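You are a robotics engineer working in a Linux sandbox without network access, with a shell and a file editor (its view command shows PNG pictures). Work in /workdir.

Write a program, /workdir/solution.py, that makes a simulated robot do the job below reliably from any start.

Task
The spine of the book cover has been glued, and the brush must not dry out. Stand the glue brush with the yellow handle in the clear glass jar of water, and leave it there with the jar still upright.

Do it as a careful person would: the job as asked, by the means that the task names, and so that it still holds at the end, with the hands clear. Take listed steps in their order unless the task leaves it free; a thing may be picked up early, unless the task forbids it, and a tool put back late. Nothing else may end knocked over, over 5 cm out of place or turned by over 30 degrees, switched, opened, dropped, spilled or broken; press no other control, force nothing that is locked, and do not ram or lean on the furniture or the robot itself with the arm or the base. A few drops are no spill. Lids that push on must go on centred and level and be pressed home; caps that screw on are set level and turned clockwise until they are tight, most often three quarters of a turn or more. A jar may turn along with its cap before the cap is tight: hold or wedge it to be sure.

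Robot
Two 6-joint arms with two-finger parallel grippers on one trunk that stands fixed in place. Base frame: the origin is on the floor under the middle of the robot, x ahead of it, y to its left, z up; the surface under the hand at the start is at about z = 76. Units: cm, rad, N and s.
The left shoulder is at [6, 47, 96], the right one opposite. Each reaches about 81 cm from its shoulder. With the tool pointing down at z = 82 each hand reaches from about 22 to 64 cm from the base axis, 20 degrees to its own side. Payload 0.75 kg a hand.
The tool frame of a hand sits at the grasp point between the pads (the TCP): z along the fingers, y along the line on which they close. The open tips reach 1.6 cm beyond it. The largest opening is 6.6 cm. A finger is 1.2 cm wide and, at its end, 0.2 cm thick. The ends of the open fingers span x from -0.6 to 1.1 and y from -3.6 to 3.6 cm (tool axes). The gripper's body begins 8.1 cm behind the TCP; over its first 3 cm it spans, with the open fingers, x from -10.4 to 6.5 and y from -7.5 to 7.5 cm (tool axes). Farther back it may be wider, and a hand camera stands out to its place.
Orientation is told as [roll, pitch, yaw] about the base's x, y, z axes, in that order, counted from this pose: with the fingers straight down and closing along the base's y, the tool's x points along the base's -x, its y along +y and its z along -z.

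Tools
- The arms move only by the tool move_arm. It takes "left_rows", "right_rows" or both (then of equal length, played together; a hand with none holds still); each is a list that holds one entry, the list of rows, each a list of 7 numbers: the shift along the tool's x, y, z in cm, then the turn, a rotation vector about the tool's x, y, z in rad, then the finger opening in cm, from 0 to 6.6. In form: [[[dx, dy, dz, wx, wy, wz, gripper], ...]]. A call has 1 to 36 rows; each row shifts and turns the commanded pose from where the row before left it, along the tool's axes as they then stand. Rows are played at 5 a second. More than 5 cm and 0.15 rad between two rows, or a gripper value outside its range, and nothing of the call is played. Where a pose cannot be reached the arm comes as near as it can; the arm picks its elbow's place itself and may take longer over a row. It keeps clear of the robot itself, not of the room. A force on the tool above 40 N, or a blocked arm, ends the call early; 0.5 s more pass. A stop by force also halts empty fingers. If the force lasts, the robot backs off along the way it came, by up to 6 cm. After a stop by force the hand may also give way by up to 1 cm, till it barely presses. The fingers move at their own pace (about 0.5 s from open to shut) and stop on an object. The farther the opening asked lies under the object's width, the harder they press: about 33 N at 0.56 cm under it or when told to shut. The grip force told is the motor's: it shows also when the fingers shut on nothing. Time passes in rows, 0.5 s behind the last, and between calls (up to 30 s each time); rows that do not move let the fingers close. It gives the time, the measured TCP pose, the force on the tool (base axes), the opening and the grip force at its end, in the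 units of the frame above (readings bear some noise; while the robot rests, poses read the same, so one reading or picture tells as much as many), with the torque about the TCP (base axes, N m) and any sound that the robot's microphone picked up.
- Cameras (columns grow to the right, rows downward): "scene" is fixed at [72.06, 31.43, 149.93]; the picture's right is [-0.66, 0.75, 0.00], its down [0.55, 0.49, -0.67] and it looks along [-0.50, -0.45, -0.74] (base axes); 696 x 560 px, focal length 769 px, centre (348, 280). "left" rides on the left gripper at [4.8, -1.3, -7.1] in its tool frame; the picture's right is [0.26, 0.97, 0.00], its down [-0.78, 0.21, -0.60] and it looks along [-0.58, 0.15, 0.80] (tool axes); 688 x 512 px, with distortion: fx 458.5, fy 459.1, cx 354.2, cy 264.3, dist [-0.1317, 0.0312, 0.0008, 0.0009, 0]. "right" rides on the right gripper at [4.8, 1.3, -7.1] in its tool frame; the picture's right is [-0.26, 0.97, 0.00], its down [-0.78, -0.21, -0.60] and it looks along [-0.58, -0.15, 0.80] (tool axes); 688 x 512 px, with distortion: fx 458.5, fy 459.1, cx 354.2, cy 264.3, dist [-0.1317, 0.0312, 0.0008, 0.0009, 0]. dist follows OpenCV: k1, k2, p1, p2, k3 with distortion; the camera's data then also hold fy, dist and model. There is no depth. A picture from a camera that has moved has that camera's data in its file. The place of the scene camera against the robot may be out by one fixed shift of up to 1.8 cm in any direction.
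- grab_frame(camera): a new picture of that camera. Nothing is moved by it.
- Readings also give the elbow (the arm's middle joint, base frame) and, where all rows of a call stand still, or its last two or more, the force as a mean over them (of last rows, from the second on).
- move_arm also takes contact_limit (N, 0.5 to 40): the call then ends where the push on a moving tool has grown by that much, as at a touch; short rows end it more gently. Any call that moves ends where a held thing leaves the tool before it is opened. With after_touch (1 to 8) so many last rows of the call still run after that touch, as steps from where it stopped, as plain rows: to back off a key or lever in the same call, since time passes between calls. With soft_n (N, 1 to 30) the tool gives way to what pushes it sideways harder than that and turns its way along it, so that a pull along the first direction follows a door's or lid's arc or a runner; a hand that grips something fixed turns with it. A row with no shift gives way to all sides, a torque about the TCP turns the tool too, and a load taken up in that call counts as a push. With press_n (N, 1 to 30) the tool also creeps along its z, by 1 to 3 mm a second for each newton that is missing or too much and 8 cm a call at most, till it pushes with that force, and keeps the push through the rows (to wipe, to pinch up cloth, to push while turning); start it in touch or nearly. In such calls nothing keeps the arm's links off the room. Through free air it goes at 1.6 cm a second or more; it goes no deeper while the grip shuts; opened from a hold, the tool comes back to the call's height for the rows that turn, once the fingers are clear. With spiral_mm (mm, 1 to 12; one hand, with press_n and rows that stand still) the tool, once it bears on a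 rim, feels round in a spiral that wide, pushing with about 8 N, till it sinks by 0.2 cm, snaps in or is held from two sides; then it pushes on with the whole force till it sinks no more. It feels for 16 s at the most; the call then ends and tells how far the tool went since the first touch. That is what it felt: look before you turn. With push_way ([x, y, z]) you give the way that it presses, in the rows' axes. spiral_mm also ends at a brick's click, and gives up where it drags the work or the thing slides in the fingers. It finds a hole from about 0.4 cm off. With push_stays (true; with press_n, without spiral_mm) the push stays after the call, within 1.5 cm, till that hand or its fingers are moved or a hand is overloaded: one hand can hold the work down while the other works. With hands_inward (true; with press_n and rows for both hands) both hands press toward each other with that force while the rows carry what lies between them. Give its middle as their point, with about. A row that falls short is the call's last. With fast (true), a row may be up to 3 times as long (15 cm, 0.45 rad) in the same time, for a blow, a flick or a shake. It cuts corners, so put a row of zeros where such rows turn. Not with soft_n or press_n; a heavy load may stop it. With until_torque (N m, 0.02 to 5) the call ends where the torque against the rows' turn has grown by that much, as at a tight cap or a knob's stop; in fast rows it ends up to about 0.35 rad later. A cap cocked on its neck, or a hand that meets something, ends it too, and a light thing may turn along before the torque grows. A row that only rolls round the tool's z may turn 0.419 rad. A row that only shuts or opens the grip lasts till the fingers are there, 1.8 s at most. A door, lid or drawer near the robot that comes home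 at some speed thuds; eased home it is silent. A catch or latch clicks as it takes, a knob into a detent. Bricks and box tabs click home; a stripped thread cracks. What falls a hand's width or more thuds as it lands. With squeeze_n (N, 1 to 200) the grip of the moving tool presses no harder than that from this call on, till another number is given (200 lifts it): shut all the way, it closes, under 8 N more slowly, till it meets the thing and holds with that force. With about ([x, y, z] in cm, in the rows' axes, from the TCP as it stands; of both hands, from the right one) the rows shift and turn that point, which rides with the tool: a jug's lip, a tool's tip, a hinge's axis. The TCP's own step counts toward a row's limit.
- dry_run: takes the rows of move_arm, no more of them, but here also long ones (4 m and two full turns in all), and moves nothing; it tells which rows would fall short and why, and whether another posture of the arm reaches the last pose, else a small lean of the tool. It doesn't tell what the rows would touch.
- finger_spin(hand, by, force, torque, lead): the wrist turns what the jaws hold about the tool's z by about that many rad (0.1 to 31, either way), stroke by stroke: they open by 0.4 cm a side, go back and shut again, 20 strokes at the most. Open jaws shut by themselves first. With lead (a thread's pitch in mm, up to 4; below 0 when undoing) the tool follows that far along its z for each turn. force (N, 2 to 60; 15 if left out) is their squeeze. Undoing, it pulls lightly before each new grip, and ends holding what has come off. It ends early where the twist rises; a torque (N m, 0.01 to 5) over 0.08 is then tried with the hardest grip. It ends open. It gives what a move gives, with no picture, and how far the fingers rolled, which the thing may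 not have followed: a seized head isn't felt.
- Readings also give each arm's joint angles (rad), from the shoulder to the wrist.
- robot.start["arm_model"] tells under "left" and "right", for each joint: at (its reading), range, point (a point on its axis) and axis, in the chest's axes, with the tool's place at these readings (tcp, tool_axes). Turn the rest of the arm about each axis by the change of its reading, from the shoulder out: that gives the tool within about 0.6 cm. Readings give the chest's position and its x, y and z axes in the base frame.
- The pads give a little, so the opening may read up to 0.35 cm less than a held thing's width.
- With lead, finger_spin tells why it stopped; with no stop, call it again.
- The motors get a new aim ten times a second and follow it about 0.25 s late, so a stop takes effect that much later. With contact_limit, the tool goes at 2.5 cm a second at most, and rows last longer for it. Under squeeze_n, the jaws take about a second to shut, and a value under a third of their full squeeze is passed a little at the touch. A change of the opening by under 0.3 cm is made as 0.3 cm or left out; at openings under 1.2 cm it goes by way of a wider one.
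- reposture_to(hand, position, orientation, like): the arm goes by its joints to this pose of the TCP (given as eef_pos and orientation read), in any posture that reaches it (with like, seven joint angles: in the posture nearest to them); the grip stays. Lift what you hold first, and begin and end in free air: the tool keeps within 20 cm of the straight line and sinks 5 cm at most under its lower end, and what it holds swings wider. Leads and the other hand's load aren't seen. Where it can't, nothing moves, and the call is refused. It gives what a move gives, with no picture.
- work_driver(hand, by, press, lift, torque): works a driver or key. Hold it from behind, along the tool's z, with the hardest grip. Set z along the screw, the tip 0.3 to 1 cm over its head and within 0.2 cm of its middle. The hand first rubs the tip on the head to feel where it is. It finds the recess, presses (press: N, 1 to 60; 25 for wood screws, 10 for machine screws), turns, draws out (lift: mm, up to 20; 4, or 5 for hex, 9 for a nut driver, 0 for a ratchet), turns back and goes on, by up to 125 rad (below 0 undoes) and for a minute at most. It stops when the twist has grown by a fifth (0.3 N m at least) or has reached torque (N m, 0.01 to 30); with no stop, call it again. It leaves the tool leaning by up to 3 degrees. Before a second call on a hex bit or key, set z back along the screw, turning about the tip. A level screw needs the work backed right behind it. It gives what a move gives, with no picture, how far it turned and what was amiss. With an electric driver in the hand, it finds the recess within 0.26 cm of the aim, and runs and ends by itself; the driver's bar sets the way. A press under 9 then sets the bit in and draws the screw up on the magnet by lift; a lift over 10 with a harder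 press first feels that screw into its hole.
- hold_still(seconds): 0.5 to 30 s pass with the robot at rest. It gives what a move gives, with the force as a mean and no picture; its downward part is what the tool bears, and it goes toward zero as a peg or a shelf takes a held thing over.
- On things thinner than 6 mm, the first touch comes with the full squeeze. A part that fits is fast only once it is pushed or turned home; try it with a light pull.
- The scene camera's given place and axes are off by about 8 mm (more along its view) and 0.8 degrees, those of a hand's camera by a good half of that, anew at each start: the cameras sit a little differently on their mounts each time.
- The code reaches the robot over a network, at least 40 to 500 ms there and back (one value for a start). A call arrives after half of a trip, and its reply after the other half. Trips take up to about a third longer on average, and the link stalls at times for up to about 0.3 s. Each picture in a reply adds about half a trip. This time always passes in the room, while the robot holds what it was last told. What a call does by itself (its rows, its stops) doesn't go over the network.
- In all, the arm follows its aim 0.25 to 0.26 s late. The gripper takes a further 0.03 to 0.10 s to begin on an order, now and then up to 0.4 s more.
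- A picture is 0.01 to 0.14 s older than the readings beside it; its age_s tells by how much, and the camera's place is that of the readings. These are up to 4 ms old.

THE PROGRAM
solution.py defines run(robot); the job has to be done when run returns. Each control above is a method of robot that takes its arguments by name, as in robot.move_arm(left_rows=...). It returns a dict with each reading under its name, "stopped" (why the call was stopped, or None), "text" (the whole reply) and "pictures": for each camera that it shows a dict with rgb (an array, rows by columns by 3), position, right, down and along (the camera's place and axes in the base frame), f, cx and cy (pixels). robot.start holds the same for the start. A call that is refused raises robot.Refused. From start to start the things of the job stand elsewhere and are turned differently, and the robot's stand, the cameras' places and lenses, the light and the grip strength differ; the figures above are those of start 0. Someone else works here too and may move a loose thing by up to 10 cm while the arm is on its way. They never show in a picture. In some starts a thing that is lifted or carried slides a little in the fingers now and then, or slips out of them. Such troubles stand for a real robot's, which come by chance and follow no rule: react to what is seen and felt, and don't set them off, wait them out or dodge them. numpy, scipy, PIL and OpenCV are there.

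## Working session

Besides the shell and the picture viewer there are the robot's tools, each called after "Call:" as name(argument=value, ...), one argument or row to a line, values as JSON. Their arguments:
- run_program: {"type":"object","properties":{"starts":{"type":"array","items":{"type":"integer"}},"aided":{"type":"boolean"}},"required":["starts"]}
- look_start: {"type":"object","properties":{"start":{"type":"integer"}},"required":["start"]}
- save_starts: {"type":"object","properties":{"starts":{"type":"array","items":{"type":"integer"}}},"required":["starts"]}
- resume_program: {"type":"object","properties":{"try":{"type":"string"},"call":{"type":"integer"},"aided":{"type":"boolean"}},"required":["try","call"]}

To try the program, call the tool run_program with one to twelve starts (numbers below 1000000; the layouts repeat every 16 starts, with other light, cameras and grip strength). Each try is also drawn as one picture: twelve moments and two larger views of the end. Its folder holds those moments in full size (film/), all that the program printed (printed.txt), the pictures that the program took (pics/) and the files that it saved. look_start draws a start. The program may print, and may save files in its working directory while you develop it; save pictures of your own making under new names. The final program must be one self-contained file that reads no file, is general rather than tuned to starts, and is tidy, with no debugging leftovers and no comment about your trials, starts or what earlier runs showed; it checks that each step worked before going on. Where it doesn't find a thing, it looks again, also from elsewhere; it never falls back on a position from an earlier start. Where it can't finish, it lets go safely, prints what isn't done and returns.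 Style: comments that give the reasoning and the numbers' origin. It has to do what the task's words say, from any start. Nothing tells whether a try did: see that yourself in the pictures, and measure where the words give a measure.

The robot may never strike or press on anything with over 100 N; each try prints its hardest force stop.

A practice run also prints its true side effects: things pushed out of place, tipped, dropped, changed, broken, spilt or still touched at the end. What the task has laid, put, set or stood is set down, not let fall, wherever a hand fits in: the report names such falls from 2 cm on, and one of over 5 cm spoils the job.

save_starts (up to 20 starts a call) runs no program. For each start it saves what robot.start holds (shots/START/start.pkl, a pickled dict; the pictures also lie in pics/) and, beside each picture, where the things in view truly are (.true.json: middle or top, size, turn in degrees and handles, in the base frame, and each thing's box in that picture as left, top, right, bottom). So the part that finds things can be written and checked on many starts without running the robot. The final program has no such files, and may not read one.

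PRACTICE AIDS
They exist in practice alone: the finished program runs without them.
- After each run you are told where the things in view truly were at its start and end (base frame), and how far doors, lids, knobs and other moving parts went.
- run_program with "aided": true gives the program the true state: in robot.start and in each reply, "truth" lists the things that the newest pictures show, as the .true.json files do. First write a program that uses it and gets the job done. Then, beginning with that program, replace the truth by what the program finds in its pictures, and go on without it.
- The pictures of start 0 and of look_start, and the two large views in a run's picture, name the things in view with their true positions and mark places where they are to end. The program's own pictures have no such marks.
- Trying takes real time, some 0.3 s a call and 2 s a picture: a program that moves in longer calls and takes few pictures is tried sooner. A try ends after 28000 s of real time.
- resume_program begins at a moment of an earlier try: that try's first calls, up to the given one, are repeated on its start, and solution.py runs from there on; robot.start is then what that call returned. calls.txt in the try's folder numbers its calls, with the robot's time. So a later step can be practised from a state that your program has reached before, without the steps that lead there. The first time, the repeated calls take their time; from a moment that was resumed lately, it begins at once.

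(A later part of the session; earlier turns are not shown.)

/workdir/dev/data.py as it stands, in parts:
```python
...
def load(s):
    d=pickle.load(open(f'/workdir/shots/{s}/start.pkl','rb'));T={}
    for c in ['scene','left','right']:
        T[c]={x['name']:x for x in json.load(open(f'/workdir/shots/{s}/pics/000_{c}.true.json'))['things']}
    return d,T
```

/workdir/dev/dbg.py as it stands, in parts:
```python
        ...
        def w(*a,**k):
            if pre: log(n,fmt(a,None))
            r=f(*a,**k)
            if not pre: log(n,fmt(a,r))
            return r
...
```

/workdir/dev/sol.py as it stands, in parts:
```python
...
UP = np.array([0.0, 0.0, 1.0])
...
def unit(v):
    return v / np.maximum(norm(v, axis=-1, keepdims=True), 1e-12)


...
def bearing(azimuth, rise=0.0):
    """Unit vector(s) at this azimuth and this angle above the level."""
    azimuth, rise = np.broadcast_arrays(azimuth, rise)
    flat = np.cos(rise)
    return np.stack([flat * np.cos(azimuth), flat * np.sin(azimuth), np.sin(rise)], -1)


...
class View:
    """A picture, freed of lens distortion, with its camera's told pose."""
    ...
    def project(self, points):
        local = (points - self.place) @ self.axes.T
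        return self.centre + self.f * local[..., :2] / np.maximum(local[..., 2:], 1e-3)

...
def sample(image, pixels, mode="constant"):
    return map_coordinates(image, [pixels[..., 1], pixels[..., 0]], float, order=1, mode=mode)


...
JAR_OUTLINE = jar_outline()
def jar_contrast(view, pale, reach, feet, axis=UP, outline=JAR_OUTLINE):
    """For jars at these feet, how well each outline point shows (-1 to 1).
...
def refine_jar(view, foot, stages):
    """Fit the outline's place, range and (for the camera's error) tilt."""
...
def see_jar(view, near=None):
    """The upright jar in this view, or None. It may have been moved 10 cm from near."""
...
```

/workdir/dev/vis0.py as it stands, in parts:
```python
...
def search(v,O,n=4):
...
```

View /workdir/dev/m.png

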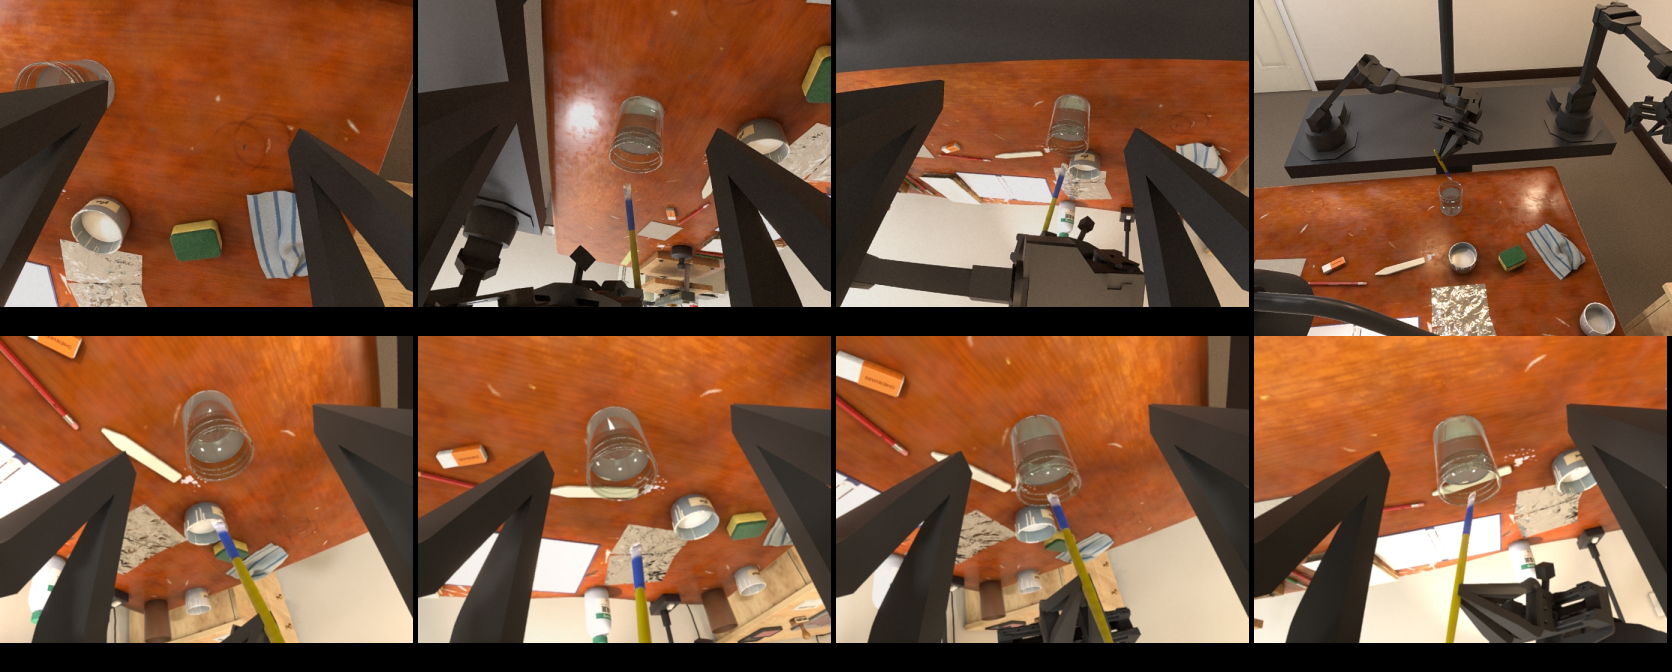

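```bash
cd /workdir; cat > dev/runpics.py <<'E'
import json,glob,re,cv2,numpy as np
def pics(d):
    """(file, camera, picture, truth line) for the program's own pictures"""
    fs=[f for f in sorted(glob.glob(d+'/pics/*.png')) if not f.split('/')[-1].startswith('000')]
    ls=[l for l in open(d+'/dbg.txt') if ' pic ' in l]
    for f,l in zip(fs,ls):
        p=json.load(open(f[:-4]+'.json'));p['rgb']=cv2.imread(f)[:,:,::-1]
        b=re.search(r'B(\[.*?\]) y(\S+) t(\S+)',l);j=re.search(r'J(\[.*?\])',l)
        yield f,f[:-4].split('_')[-1],p,(b and (np.array(eval(b[1])),eval(b[2]),eval(b[3]))),(j and np.r_[eval(j[1])[:2],76])
E
cat > dev/t3.py <<'E'
import sol
from sol import *
from runpics import pics
import glob,pickle
np.set_printoptions(precision=2,suppress=True,linewidth=200)
fits=[]
for d in sorted(glob.glob('runs/00[89]*')):
    for f,cam,p,b,j in pics(d):
        if not b or b[0][2]<90: continue
        v=View(cam,p);jar=see_jar(v,j)
        if jar and v.on_hand and jar.score>.5: fits.append(jar)
        s=f'{f[5:]} {jar and round(jar.score,2)}'
        if jar:
            off=jar.foot-j;up=-bearing(np.radians(b[1]),-np.radians(b[2]))
            for lo,hi in((-2.5,1.5),(-6.5,-4)):
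                q=v.project(b[0]+off+np.linspace(lo,hi,20)[:,None]*up);w=unit(q[-1]-q[0]);n=np.array([-w[1],w[0]])
                c=[np.array([sample(v.rgb[:,:,i].astype(float),q+k*n).mean() for i in range(3)]) for k in range(-9,10)]
                c=max(c,key=(lambda c:(c[1]-c[2])/(c[0]+20)) if lo>-3 else(lambda c:c[2]-c[1]))
                s+=f' {c.round()} {cv2.cvtColor(c[None,None].astype(np.float32),cv2.COLOR_RGB2HSV)[0,0][:2]}'
            s+=f' wood {np.percentile(v.hue[v.wood>0],[50,95]).round()}'
        print(s)
def outline(fr,fz,wr,wz,rr,rz,sr):
    rows=[]
    for edge,a,b,n,r,z in((0,-70,70,20,fr,fz),(1,115,245,20,wr,wz),(2,70,290,30,rr,rz)):
        for out in bearing(np.radians(np.linspace(a,b,n))): rows.append([*(r*out+z*UP),*out,*np.cross(UP,out),edge])
    for out in bearing(np.radians([-82,82])):
        for z in np.linspace(1,4.5,6): rows.append([*(sr*out+z*UP),*out,*UP,3])
    return np.array(rows)
x=np.array([3.55,3.35,6.7,3.7])
st=[[(cv2.GaussianBlur(j.view.paleness,(0,0),b),r) for b,r in((1.5,4),(.7,3))] for j in fits]
for it in range(4):
    mk=lambda x:outline(x[0],.2,x[1],x[2],3.7,9.4,x[3])
    o=minimize(lambda x:-np.mean([jar_contrast(j.view,*s[1],j.foot[None],j.axis,mk(x)).mean() for j,s in zip(fits,st)]),x,method='Nelder-Mead');x=o.x
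    JAR_OUTLINE[:]=mk(x);fits=[refine_jar(j.view,j.foot,s) for j,s in zip(fits,st)];print(x,o.fun,np.mean([j.score for j in fits]))
for j,s in zip(fits,st):
    c=jar_contrast(j.view,*s[1],j.foot[None],j.axis)[0];print(np.array([c[JAR_OUTLINE[:,9]==e].mean() for e in range(4)]),end=' ')
E
python3 dev/t3.py
```

```text
008_start0/pics/031_scene.png 0.77 [139. 118.   2.] [50.6   0.98] [ 71.  67. 121.] [244.91   0.45] wood [23. 28.]
008_start0/pics/033_left.png 0.75 [143. 124.  25.] [50.08  0.82] [ 52.  74. 139.] [224.48   0.63] wood [22. 25.]
008_start0/pics/037_scene.png 0.75 [138. 113.   4.] [49.07  0.97] [ 84.  73. 109.] [259.07   0.34] wood [23. 28.]
008_start0/pics/038_left.png 0.72 [132. 115.  20.] [50.7   0.85] [ 51.  70. 132.] [226.     0.61] wood [22. 25.]
009_start1/pics/041_scene.png None
009_start1/pics/044_right.png 0.77 [156. 129.   1.] [49.82  0.99] [ 51.  70. 146.] [228.41   0.65] wood [21. 29.]
009_start1/pics/046_right.png 0.46 [139. 119.   2.] [51.52  0.98] [ 68.  86. 167.] [229.04   0.6 ] wood [22. 26.]
009_start1/pics/050_scene.png None
009_start1/pics/051_right.png 0.42 [183. 158.   1.] [51.97  0.99] [ 82.  94. 172.] [231.95   0.52] wood [22. 26.]
009_start1/pics/053_right.png None
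009_start1/pics/056_right.png 0.48 [184. 155.  31.] [48.61  0.83] [ 80.  86. 154.] [235.62   0.48] wood [22. 26.]
009_start15/pics/066_scene.png 0.73 [119. 113.  48.] [55.23  0.6 ] [ 69. 112. 230.] [224.02   0.7 ] wood [22. 26.]
009_start15/pics/069_right.png 0.58 [166. 142.  39.] [48.65  0.76] [ 77. 106. 202.] [226.     0.62] wood [21. 27.]
009_start15/pics/072_scene.png 0.7 [171. 164.  48.] [56.29  0.72] [ 74. 112. 219.] [224.31   0.66] wood [22. 27.]
009_start15/pics/073_right.png 0.58 [193. 169.  53.] [49.75  0.73] [ 92. 121. 217.] [226.06   0.58] wood [21. 27.]
009_start2/pics/033_scene.png 0.67 [140. 126.  47.] [50.97  0.67] [ 82. 109. 191.] [225.46   0.57] wood [22. 27.]
009_start2/pics/035_left.png 0.51 [147. 126.  33.] [49.12  0.78] [ 83.  96. 145.] [226.99   0.43] wood [22. 27.]
009_start6/pics/033_scene.png 0.75 [206. 146.  22.] [40.51  0.89] [199. 102.  89.] [7.31 0.55] wood [21. 27.]
009_start6/pics/036_left.png None
009_start6/pics/039_left.png 0.64 [147. 124.  53.] [45.26  0.64] [ 80.  86. 149.] [234.32   0.47] wood [21. 25.]
009_start6/pics/042_scene.png 0.72 [200. 168.  13.] [49.64  0.94] [ 72.  90. 182.] [230.36   0.6 ] wood [21. 27.]
009_start6/pics/043_left.png 0.54 [167. 136.  44.] [45.18  0.74] [ 74.  94. 187.] [229.22   0.6 ] wood [21. 25.]
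009_start7/pics/053_scene.png 0.48 [183. 166.  34.] [53.13  0.81] [ 70.  90. 182.] [229.44   0.61] wood [22. 26.]
009_start7/pics/055_right.png 0.75 [157. 129.  11.] [48.68  0.93] [ 55.  65. 132.] [232.11   0.59] wood [21. 27.]
009_start8/pics/038_scene.png 0.68 [107.  79.   7.] [43.3   0.94] [45. 39. 73.] [250.14   0.46] wood [20. 29.]
009_start8/pics/040_left.png 0.55 [201. 164. 126.] [30.44  0.37] [106.  83.  90.] [340.83   0.22] wood [20. 26.]
009_start8/pics/043_left.png 0.66 [145. 125.  38.] [48.39  0.74] [ 63.  67. 112.] [234.98   0.44] wood [20. 24.]
009_start9/pics/024_scene.png 0.64 [156. 140.  24.] [52.77  0.84] [ 59.  88. 178.] [225.55   0.67] wood [22. 26.]
009_start9/pics/027_right.png 0.48 [138.  66.  18.] [24.16  0.87] [ 70.  93. 171.] [226.38   0.59] wood [21. 32.]
009_start9/pics/030_scene.png 0.75 [180. 164.  31.] [53.62  0.83] [ 62.  88. 176.] [226.44   0.65] wood [22. 26.]
009_start9/pics/031_right.png 0.46 [126.  57.  20.] [20.87  0.84] [121.  96. 121.] [298.39   0.21] wood [21. 32.]
[3.46 3.16 6.68 3.7 ] -0.7426838706059482 0.6496378236008318
[3.45 3.17 6.67 3.7 ] -0.7448514710654263 0.6305335056601724
[3.45 3.22 6.63 3.69] -0.7232845390802617 0.6499300213929126
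[3.44 3.17 6.67 3.69] -0.74495573835835 0.649948257159259
[0.93 0.94 0.67 0.86] [0.93 0.94 0.63 0.86] [0.93 0.91 0.69 0.84] [0.89 0.88 0.42 0.8 ] [0.89 0.87 0.42 0.79] [0.94 0.9  0.3  0.9 ] [0.92 0.58 0.56 0.84] [0.92 0.48 0.42 0.84] [0.88 0.91 0.71 0.78] [0.9  0.84 0.8  0.42] [0.89 0.82 0.56 0.81] 
```

```bash
cd /workdir && cat dev/p1.py
```

```text
"""Stand the yellow glue brush, bristles down, in the glass jar of water.

One arm pinches the handle off the table, turns the brush upright and lowers it
to the bottom of the jar. The read poses are some degrees off and the holding
hand cannot see the bristles, so the other hand and the scene camera measure
the brush against the jar before it goes in. Where no grip serves both the
pick and the jar, the brush is first laid down at a handier place.

Units are cm, rad, N and s, in the base frame unless said otherwise.
"""
from collections import namedtuple

import cv2
import numpy as np
from numpy.linalg import norm
from scipy.ndimage import map_coordinates
from scipy.optimize import least_squares, minimize
from scipy.spatial.transform import Rotation

UP = np.array([0.0, 0.0, 1.0])
TABLE_Z = 76.0  # as told; the fingers feel for the exact height

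# The brush, measured in pictures: distances from the bristles' tip to the blue
# ferrule, to the yellow handle and to the handle's tail.
FERRULE_AT, HANDLE_AT, TAIL_AT = 2.2, 6.0, 18.6
BRUSH_R = 0.4
# The jar, measured likewise: outer radius, height, water level, inner floor.
JAR_R, JAR_H, WATER_H, JAR_FLOOR = 3.7, 9.5, 6.7, 0.4

# The fingertips end 1.6 beyond the TCP, so with them on the table the handle's
# axis is pinched one radius short of that.
FINGERTIP = 1.6
PINCH = np.array([0.0, 0.0, FINGERTIP - BRUSH_R])
WIDE_OPEN = 6.6
PICK_OPEN = 3.6  # 1.4 to spare on each side of the handle
HELD_WIDTH = (0.2, 1.2)  # the tapered handle, less what the pads give

# The hand as balls (x, y, z, radius) in the tool frame, from its told size and
# its outline in pictures. The first six are the fingers at PICK_OPEN.
HAND_BALLS = np.array(
    [(0, y, -1.5, 1.2) for y in (-2.3, 2.3)]
    + [(x, y, -5.3, 1.5) for x in (-1.8, 1.8) for y in (-2.9, 2.9)]
    + [(x, y, -9.4, 1.7) for x in (-1.2, 1.0) for y in (-6.3, -3.3, 3.3, 6.3)]  # rail
    + [(0, 0, -13, 4), (0, 0, -19, 4)]  # motor and wrist
    + [(-9.5, 0, -12.7, 3.3), (5.2, 1, -8.4, 1.5), (5.2, -1, -8.4, 1.5)]  # cameras
)
FINGER_BALLS = 6
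BRACKET_BALL = HAND_BALLS[-3]
# The robot's own deck: front edge and top, from the shoulder (found by dry runs).
DECK_AHEAD, DECK_BELOW = 11.0, 12.7


class Setback(Exception):
    """A step did not work; the job goes on from a fresh look at the table."""


# ---------------------------------------------------------------- geometry

def unit(v):
    return v / np.maximum(norm(v, axis=-1, keepdims=True), 1e-12)


def dot(a, b):
    return (a * b).sum(-1)


def bearing(azimuth, rise=0.0):
    """Unit vector(s) at this azimuth and this angle above the level."""
    azimuth, rise = np.broadcast_arrays(azimuth, rise)
    flat = np.cos(rise)
    return np.stack([flat * np.cos(azimuth), flat * np.sin(azimuth), np.sin(rise)], -1)


def turn(rotvec):
    return Rotation.from_rotvec(rotvec).as_matrix()


def frame(first, second):
    """Right-handed axes, as columns, from two square unit vectors."""
    first, second = np.broadcast_arrays(first, second)
    return np.stack([first, second, np.cross(first, second)], -1)


def combinations(*values):
    return [grid.ravel() for grid in np.meshgrid(*values, indexing="ij")]


def segment_distance(point, a, b):
    share = np.clip(dot(point - a, b - a) / dot(b - a, b - a), 0, 1)
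    return norm(a + share[..., None] * (b - a) - point, axis=-1)


class Pose(namedtuple("Pose", "p R")):
    """Place and axes (columns) of a thing, or a stack of these.

    A brush's pose sits at the bristles' tip. Its first axis runs up the handle
    and its second is the way from which the fingers come on to it.
    """

    def __mul__(self, other):
        return Pose(self.at(other.p), self.R @ other.R)

    def at(self, point):
        return self.p + (self.R @ np.asarray(point, float)[..., None])[..., 0]

    def along(self, distance):
        return self.p + distance * self.R[..., 0]

    def inverse(self):
        back = Pose(0.0, np.swapaxes(self.R, -1, -2))
        return Pose(-back.at(self.p), back.R)

    def shifted(self, by):
        return Pose(self.p + by, self.R)

    def pick(self, i):
        return Pose(self.p[i], self.R[i])


def lying(tip, azimuth):
    """A brush on the table, its handle running off at this azimuth."""
    return Pose(tip, frame(bearing(azimuth), -UP))


def standing(jar, azimuth, lean):
    """A brush on the jar's floor, as far from the wall below as from the rim above."""
    back = bearing(azimuth) * np.tan(lean)[..., None] * (JAR_H - JAR_FLOOR) / 2
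    return Pose(jar + JAR_FLOOR * UP - back,
                frame(bearing(azimuth, np.pi / 2 - lean), bearing(azimuth, -lean)))


def pinched(side, tilt, grip):
    """A brush in the tool frame, pinched this far from its tip.

    The bristles point to the tool's +x (side 1) or -x (side -1), and the hand
    tilts back over the tail, which lets it stay steeper over the jar.
    """
    zero = np.zeros_like(tilt)
    handle = np.stack([-side * np.cos(tilt), zero, -np.sin(tilt)], -1)
    onto = np.stack([-side * np.sin(tilt), zero, np.cos(tilt)], -1)
    return Pose(PINCH - grip[..., None] * handle, frame(handle, onto))


# ------------------------------------------------------------------ seeing

class View:
    """A picture, freed of lens distortion, with its camera's told pose."""

    def __init__(self, camera, picture):
        self.on_hand = camera != "scene"
        self.place = np.array(picture["position"], float)
        self.axes = np.array([picture[k] for k in ("right", "down", "along")], float)
        # How far the told pose may be off (cm, rad), from the robot's description.
        self.doubt = (0.8, 0.05) if self.on_hand else (1.3, 0.015)
        self.f = float(picture["f"])
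        self.centre = np.array([picture["cx"], picture["cy"]]) - 0.5
        self.rgb = np.ascontiguousarray(picture["rgb"], np.uint8)
        if "dist" in picture:
            pad = 40  # keeps the corners that straightening pushes outward
            (cx, cy), (rows, cols) = self.centre, self.rgb.shape[:2]
            bent = np.array([[self.f, 0, cx], [0, picture["fy"], cy], [0, 0, 1]])
            straight = np.array([[self.f, 0, cx + pad], [0, self.f, cy + pad], [0, 0, 1]])
            maps = cv2.initUndistortRectifyMap(
                bent, np.array(picture["dist"], float), None, straight,
                (cols + 2 * pad, rows + 2 * pad), cv2.CV_32FC1)
            self.rgb = cv2.remap(self.rgb, *maps, cv2.INTER_LINEAR)
            self.centre = self.centre + pad
        smooth = cv2.GaussianBlur(self.rgb.astype(np.float32), (0, 0), 0.6)  # against grain
        self.hue, self.saturation, self.value = cv2.split(cv2.cvtColor(smooth, cv2.COLOR_RGB2HSV))
        self.paleness = (smooth.min(2) + 4) / (self.value + 4)
        self.wood = self.colour(8, 42, 0.45, 45)

    def colour(self, hue_from, hue_to, saturation, value):
        return ((self.hue > hue_from) & (self.hue < hue_to)
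                & (self.saturation > saturation) & (self.value > value)).astype(np.uint8)

    def project(self, points):
        local = (points - self.place) @ self.axes.T
        return self.centre + self.f * local[..., :2] / np.maximum(local[..., 2:], 1e-3)

    def ray(self, pixels):
        return unit((pixels - self.centre) / self.f @ self.axes[:2] + self.axes[2])

    def on_level(self, pixels, z):
        ray = self.ray(pixels)
        return self.place + ray * (z - self.place[2]) / np.minimum(ray[..., 2:], -1e-3)

    def scale(self, point):
        """Pixels per cm at this point."""
        return self.f / max((point - self.place) @ self.axes[2], 1.0)

    def corrected(self, error):
        """The projection, given the camera's error (shift, turn) in units of its doubt."""
        shift, spin = error[:3] * self.doubt[0], turn(error[3:] * self.doubt[1])
        return lambda points: self.project(self.place + (points - self.place - shift) @ spin)


def sample(image, pixels, mode="constant"):
    return map_coordinates(image, [pixels[..., 1], pixels[..., 0]], float, order=1, mode=mode)


# The glass has no colour of its own, but four of its edges show pale against
# the wood: the near foot, the water's far edge, the far rim and the wet sides.
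FOOT, WATER, RIM, SIDES = range(4)
JarSight = namedtuple("JarSight", "view foot axis score")


def jar_outline():
    """Rows of point, outward way, tangent and edge; x points to the camera."""
    rows = []
    arcs = ((FOOT, -70, 70, 20, JAR_R - 0.15, 0.2),  # the foot is rounded off
            (WATER, 115, 245, 20, JAR_R - 0.35, WATER_H),  # inside the wall
            (RIM, 70, 290, 30, JAR_R, JAR_H - 0.1))
    for edge, first, last, count, radius, z in arcs:
        for out in bearing(np.radians(np.linspace(first, last, count))):
            rows.append([*(radius * out + z * UP), *out, *np.cross(UP, out), edge])
    for out in bearing(np.radians([-82, 82])):
        for z in np.linspace(1, 4.5, 6):
            rows.append([*(JAR_R * out + z * UP), *out, *UP, SIDES])
    return np.array(rows)


JAR_OUTLINE = jar_outline()


def jar_contrast(view, pale, reach, feet, axis=UP, outline=JAR_OUTLINE):
    """For jars at these feet, how well each outline point shows (-1 to 1).

    The rim must be paler than both its sides, reach pixels away; the other
    edges paler within than without. A clear edge has a contrast of 0.3 to 0.5.
    """
    across = unit(np.cross(axis, view.place - feet))
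    axes = np.swapaxes(frame(np.cross(across, axis), across), 1, 2)
    points = feet[:, None] + outline[:, :3] @ axes
    pixels = view.project(points)
    outward = view.project(points + 0.05 * outline[:, 3:6] @ axes) - pixels
    tangent = view.project(points + 0.05 * outline[:, 6:9] @ axes) - pixels
    normal = unit(tangent[..., ::-1] * [1, -1])
    normal *= reach * np.sign(dot(normal, outward))[..., None]
    inner, on, outer = (sample(pale, pixels + k * normal, "nearest") for k in (-1, 0, 1))
    contrast = np.where(outline[:, 9] == RIM, 2 * (on - np.maximum(inner, outer)), inner - outer)
    return np.tanh(contrast / 0.3)


def jar_score(contrast):
    """The weakest edge counts for half, so that a pot or a patch of glare fails."""
    edges = np.stack([contrast[:, JAR_OUTLINE[:, 9] == e].mean(1) for e in range(4)], 1)
    return (edges.mean(1) + edges.min(1)) / 2


def refine_jar(view, foot, stages):
    """Fit the outline's place, range and (for the camera's error) tilt."""
    middle = foot + WATER_H * UP
    sight = unit(middle - view.place)
    steps = frame(sight, unit(np.cross(sight, UP))) * [1.5, 0.3, 0.3]  # range shows least

    def jar_at(x):
        axis = unit(UP + view.doubt[1] * np.array([x[3], x[4], 0]))
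        return (middle + steps @ x[:3] - WATER_H * axis)[None], axis

    def cost(x, pale, reach):
        return 0.005 * dot(x[3:], x[3:]) - jar_contrast(view, pale, reach, *jar_at(x)).mean()

    x = np.zeros(5)
    for stage in stages:
        options = dict(initial_simplex=np.r_[[x], x + 0.6 * np.eye(5)], xatol=0.03, fatol=1e-3)
        x = minimize(cost, x, stage, "Nelder-Mead", options=options).x
    feet, axis = jar_at(x)
    return JarSight(view, feet[0], axis, jar_score(jar_contrast(view, *stages[-1], feet, axis))[0])


def see_jar(view, near=None):
    """The upright jar in this view, or None. It may have been moved 10 cm from near."""
    stages = [(cv2.GaussianBlur(view.paleness, (0, 0), blur), reach)
              for blur, reach in ((1.5, 4), (0.7, 3))]
    rows, cols = view.hue.shape
    pixels = np.mgrid[0:cols:3, 0:rows:3].reshape(2, -1).T
    # To a tilted hand camera the table seems higher or lower than it is.
    levels = TABLE_Z + np.array([-2, 0, 2] if view.on_hand else [0])
    feet = np.concatenate([view.on_level(pixels, z + WATER_H) for z in levels]) - WATER_H * UP
    feet = feet[(feet[:, 0] > 17) & (feet[:, 0] < 80) & (abs(feet[:, 1]) < 90)]  # in reach
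    if near is not None:
        feet = feet[norm(feet - near, axis=1) < 16]
    few = JAR_OUTLINE[JAR_OUTLINE[:, 9] <= WATER][::5]  # a quick first sieve
    feet = feet[jar_contrast(view, *stages[0], feet, outline=few).mean(1) > 0.3]
    scores = jar_score(jar_contrast(view, *stages[0], feet))
    fits = []
    while len(feet) and len(fits) < 4:
        best = feet[scores.argmax()]
        fits.append(refine_jar(view, best, stages))
        apart = norm(view.project(feet) - view.project(best), axis=1) > 12
        feet, scores = feet[apart], scores[apart]
    # A jar in plain view scores 0.5 to 0.9; with one edge absent 0.375 is the most.
    return max((fit for fit in fits if fit.score > 0.38), key=lambda fit: fit.score, default=None)


# ends: pixels on the axis at both ends of what shows, the bristles' side first.
# marks: pixels of FERRULE_AT, HANDLE_AT and TAIL_AT, as far as they show.
BrushSight = namedtuple("BrushSight", "view ends width marks")


def blobs(mask):
    count, labels, stats, _ = cv2.connectedComponentsWithStats(mask)
    large = sorted((i for i in range(1, count) if stats[i, 4] >= 12), key=lambda i: -stats[i, 4])
    return [np.argwhere(labels == i)[:, ::-1].astype(float) for i in large[:30]]


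def bar(pixels):
    """Middle, direction, length and width of the bar that these pixels fill."""
    spread, ways = np.linalg.eigh(np.cov(pixels.T))
    width, length = np.sqrt(12 * np.maximum(spread, 0) + 1)
    return pixels.mean(0), ways[:, 1], length, width


def trace_stick(view, seed, yellows, blues):
    """Grow a yellow bar into a sighting; fingers or glints may cut it in pieces."""
    middle, way, length, width = bar(seed)
    if length < 2.2 * width:
        return None

    def in_line(blob, gap):
        along, off = abs((blob - middle) @ way), abs((blob - middle) @ [-way[1], way[0]])
        return (np.mean(off < 0.8 * width + 1 + 0.04 * along) > 0.85
                and along.min() < length / 2 + gap * width)

    yellow = np.concatenate([b for b in yellows if b is seed or in_line(b, 8)])
    blue = np.concatenate([b for b in blues if in_line(b, 14)] + [np.empty((0, 2))])
    if len(blue):
        if (np.median(blue, 0) - yellow.mean(0)) @ way > 0:
            way = -way
        beyond = (yellow @ way).min() - blue @ way
        blue = blue[(beyond > -width) & (beyond < 9 * width)]
        if len(blue) < width ** 2 or (yellow @ way).min() - (blue @ way).max() > 3 + width / 2:
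            blue = blue[:0]  # not a ferrule that joins this handle
    middle, refined, _, _ = bar(np.r_[yellow, blue])
    way = refined * np.sign(refined @ way)

    def ends_of(pixels):
        return middle + np.percentile((pixels - middle) @ way, [0.2, 99.8])[:, None] * way

    ends, marks = ends_of(yellow), {}
    past = (3 + width * np.array([[0.2], [0.5], [0.8]])) * way
    if len(blue):
        ferrule = ends_of(blue)
        marks[HANDLE_AT] = (ferrule[1] + ends[0]) / 2
        ends[0] = ferrule[0]
        if sample(view.value, ends[0] - past).min() > 110:  # white bristles, not a finger
            marks[FERRULE_AT] = ends[0]
    elif sample(view.wood, ends[0] - past).sum() > sample(view.wood, ends[1] + past).sum():
        ends, past = ends[::-1], -past
    if sample(view.wood, ends[1] + past).min() > 0.5:  # it ends, rather than being hidden
        marks[TAIL_AT] = ends[1]
    return BrushSight(view, ends, width, marks)


def sticks(view):
    """Sightings of all yellow sticks in the view, the likelier ones first."""
    blues = blobs(view.colour(205, 255, 0.3, 35))
    # The wood's hue ends near 40 degrees and the handle's is near 58. Glare can
    # bleach wood to a pale yellow, which the stricter limits cut away.
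    for hue, saturation in ((45, 0.35), (50, 0.62)):
        yellows = blobs(view.colour(hue, 80, saturation, 40))
        for seed in yellows:
            sight = trace_stick(view, seed, yellows, blues)
            if sight:
                yield sight


def brush_misfit(sight, project, brush):
    """How far a sighting lies from this brush, in units of what a picture resolves."""
    tip, tail = project(brush.along(np.array([[HANDLE_AT], [TAIL_AT - 3]])))
    way = unit(tail - tip)
    scale = sight.width / (2 * BRUSH_R)
    across = (sight.ends - tip) @ [-way[1], way[0]] / (0.7 + 0.04 * scale)
    along = [(pixel - project(brush.along(at))) @ way / (1 + 0.15 * scale)
             for at, pixel in sight.marks.items()]
    return np.r_[across, along]


def as_lying(sight, ferrule_needed=True):
    """The brush that this sighting shows on the table, or None if the sizes are wrong."""
    view, z = sight.view, TABLE_Z + BRUSH_R
    ends = view.on_level(sight.ends, z)
    marks = {at: view.on_level(pixel, z) for at, pixel in sight.marks.items()}
    if not (2 < norm(ends[1] - ends[0]) < 24 and 0.3 < sight.width / view.scale(ends.mean(0)) < 1.7):
        return None
    if HANDLE_AT in marks:
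        for at, place in marks.items():
            if abs(norm(place - marks[HANDLE_AT]) - abs(at - HANDLE_AT)) > 1 + 0.15 * abs(at - HANDLE_AT):
                return None
    elif ferrule_needed or not marks:
        return None
    way = unit(ends[1] - ends[0])
    tip = np.mean([place - at * way for at, place in marks.items()], 0)
    return lying(tip, np.arctan2(way[1], way[0]))


def fit_lying(sights, guess, pivots):
    """The lying brush as the read hand has to meet it, and the worst misfit.

    The sightings come from one hand on its way down. The whole hand is turned
    about its fingertips (pivots) by one unknown error, which shows as the
    height changes.
    """
    azimuth = np.arctan2(guess.R[1, 0], guess.R[0, 0])

    def brush_at(x):
        way = azimuth + x[3]
        return lying(guess.along(TAIL_AT / 2) * [1, 1, 0] - TAIL_AT / 2 * bearing(way)
                     + (TABLE_Z + BRUSH_R) * UP + x[:3] * [8, 8, 0.5], way)

    def misfit(x):
        spin = turn(x[4:] * sights[0].view.doubt[1] * [1, 1, 0])
        parts = [brush_misfit(s, lambda q, s=s, c=c: s.view.project(c + (q - c) @ spin), brush_at(x))
                 for s, c in zip(sights, pivots)]
        return np.concatenate(parts + [x])

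    fit = least_squares(misfit, np.zeros(7))
    return brush_at(fit.x), abs(fit.fun).max()


def see_held(view, expected):
    """The sighting of the held brush, which may have slid or swung in the fingers."""
    grip, joint = view.project(expected.along(np.array([[13.0], [HANDLE_AT]])))
    scale = view.scale(expected.along(HANDLE_AT))
    for sight in sticks(view):
        way = unit(sight.ends[1] - sight.ends[0])
        if (HANDLE_AT in sight.marks and 0.4 < sight.width / scale < 1.5
                and norm(sight.marks[HANDLE_AT] - joint) < 10 * scale
                and abs((grip - sight.ends[0]) @ [-way[1], way[0]]) < 7 * scale):
            return sight
    return None


def fit_held(pairs, hand, hold):
    """The held brush and the jar's foot, from views that each show both.

    Each camera's error is an unknown too; the jar pins it down, so the brush
    comes out right against the jar. Also returns the typical misfit.
    """
    guess = hand * hold
    pinch, closing = hand.at(PINCH), hand.R[:, 1]
    grip = (pinch - guess.p) @ guess.R[:, 0]
    foot = np.mean([jar.foot for jar, _ in pairs], 0) * [1, 1, 0] + TABLE_Z * UP

    def things_at(x):
        # Between flat pads the brush can swing and slide, but hardly turn sideways.
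        axes = turn(0.4 * x[0] * closing + 0.07 * x[1] * guess.R[:, 1]) @ guess.R
        tip = pinch + 0.7 * axes[:, 1:] @ x[2:4] - (grip + 2.5 * x[4]) * axes[:, 0]
        return Pose(tip, axes), foot + [5 * x[5], 5 * x[6], 0]

    def misfit(x):
        brush, jar_foot = things_at(x)
        parts = []
        for (jar, sight), error in zip(pairs, x[7:].reshape(-1, 6)):
            view, project = jar.view, jar.view.corrected(error)
            seen = view.project(np.array([jar.foot, jar.foot + JAR_H * jar.axis]))
            parts.append((project(np.array([jar_foot, jar_foot + JAR_H * UP])) - seen).ravel() / 1.2)
            away = norm(jar_foot - view.place - error[:3] * view.doubt[0])
            parts.append([(away / norm(jar.foot - view.place) - 1) / 0.025])  # from its size
            parts.append(brush_misfit(sight, project, brush))
        return np.concatenate(parts + [x])

    fit = least_squares(misfit, np.zeros(7 + 6 * len(pairs)), loss="soft_l1", f_scale=2)
    return (*things_at(fit.x), np.sqrt(2 * fit.cost / len(fit.fun)))


def camera_side_error(view, hand, opening):
    """How far the camera truly sits from its told place along the jaws, or None.

    The dark fingertips are in view and must lie evenly about the tool's axis.
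    """
    tips = []
    for side in (-1, 1):
        x, y = combinations(np.arange(-1.5, 2.5, 0.04), side * np.arange(0.3, opening, 0.04))
        pixels = view.project(hand.at(np.stack([x, y, np.full_like(x, FINGERTIP)], -1)))
        finger = (sample(view.paleness, pixels) > 0.55) & (sample(view.value, pixels) < 120)
        mask = finger.reshape(100, -1).astype(np.uint8)
        finger = cv2.morphologyEx(mask, cv2.MORPH_OPEN, np.ones((3, 3))).ravel() > 0
        if not finger.any() or x[finger].max() > 2.2:  # lost against something dark
            return None
        tips.append(y[finger & (x > x[finger].max() - 0.1)].mean())
    return -np.mean(tips) if abs(tips[1] - tips[0] - opening - 0.3) < 0.6 else None
```

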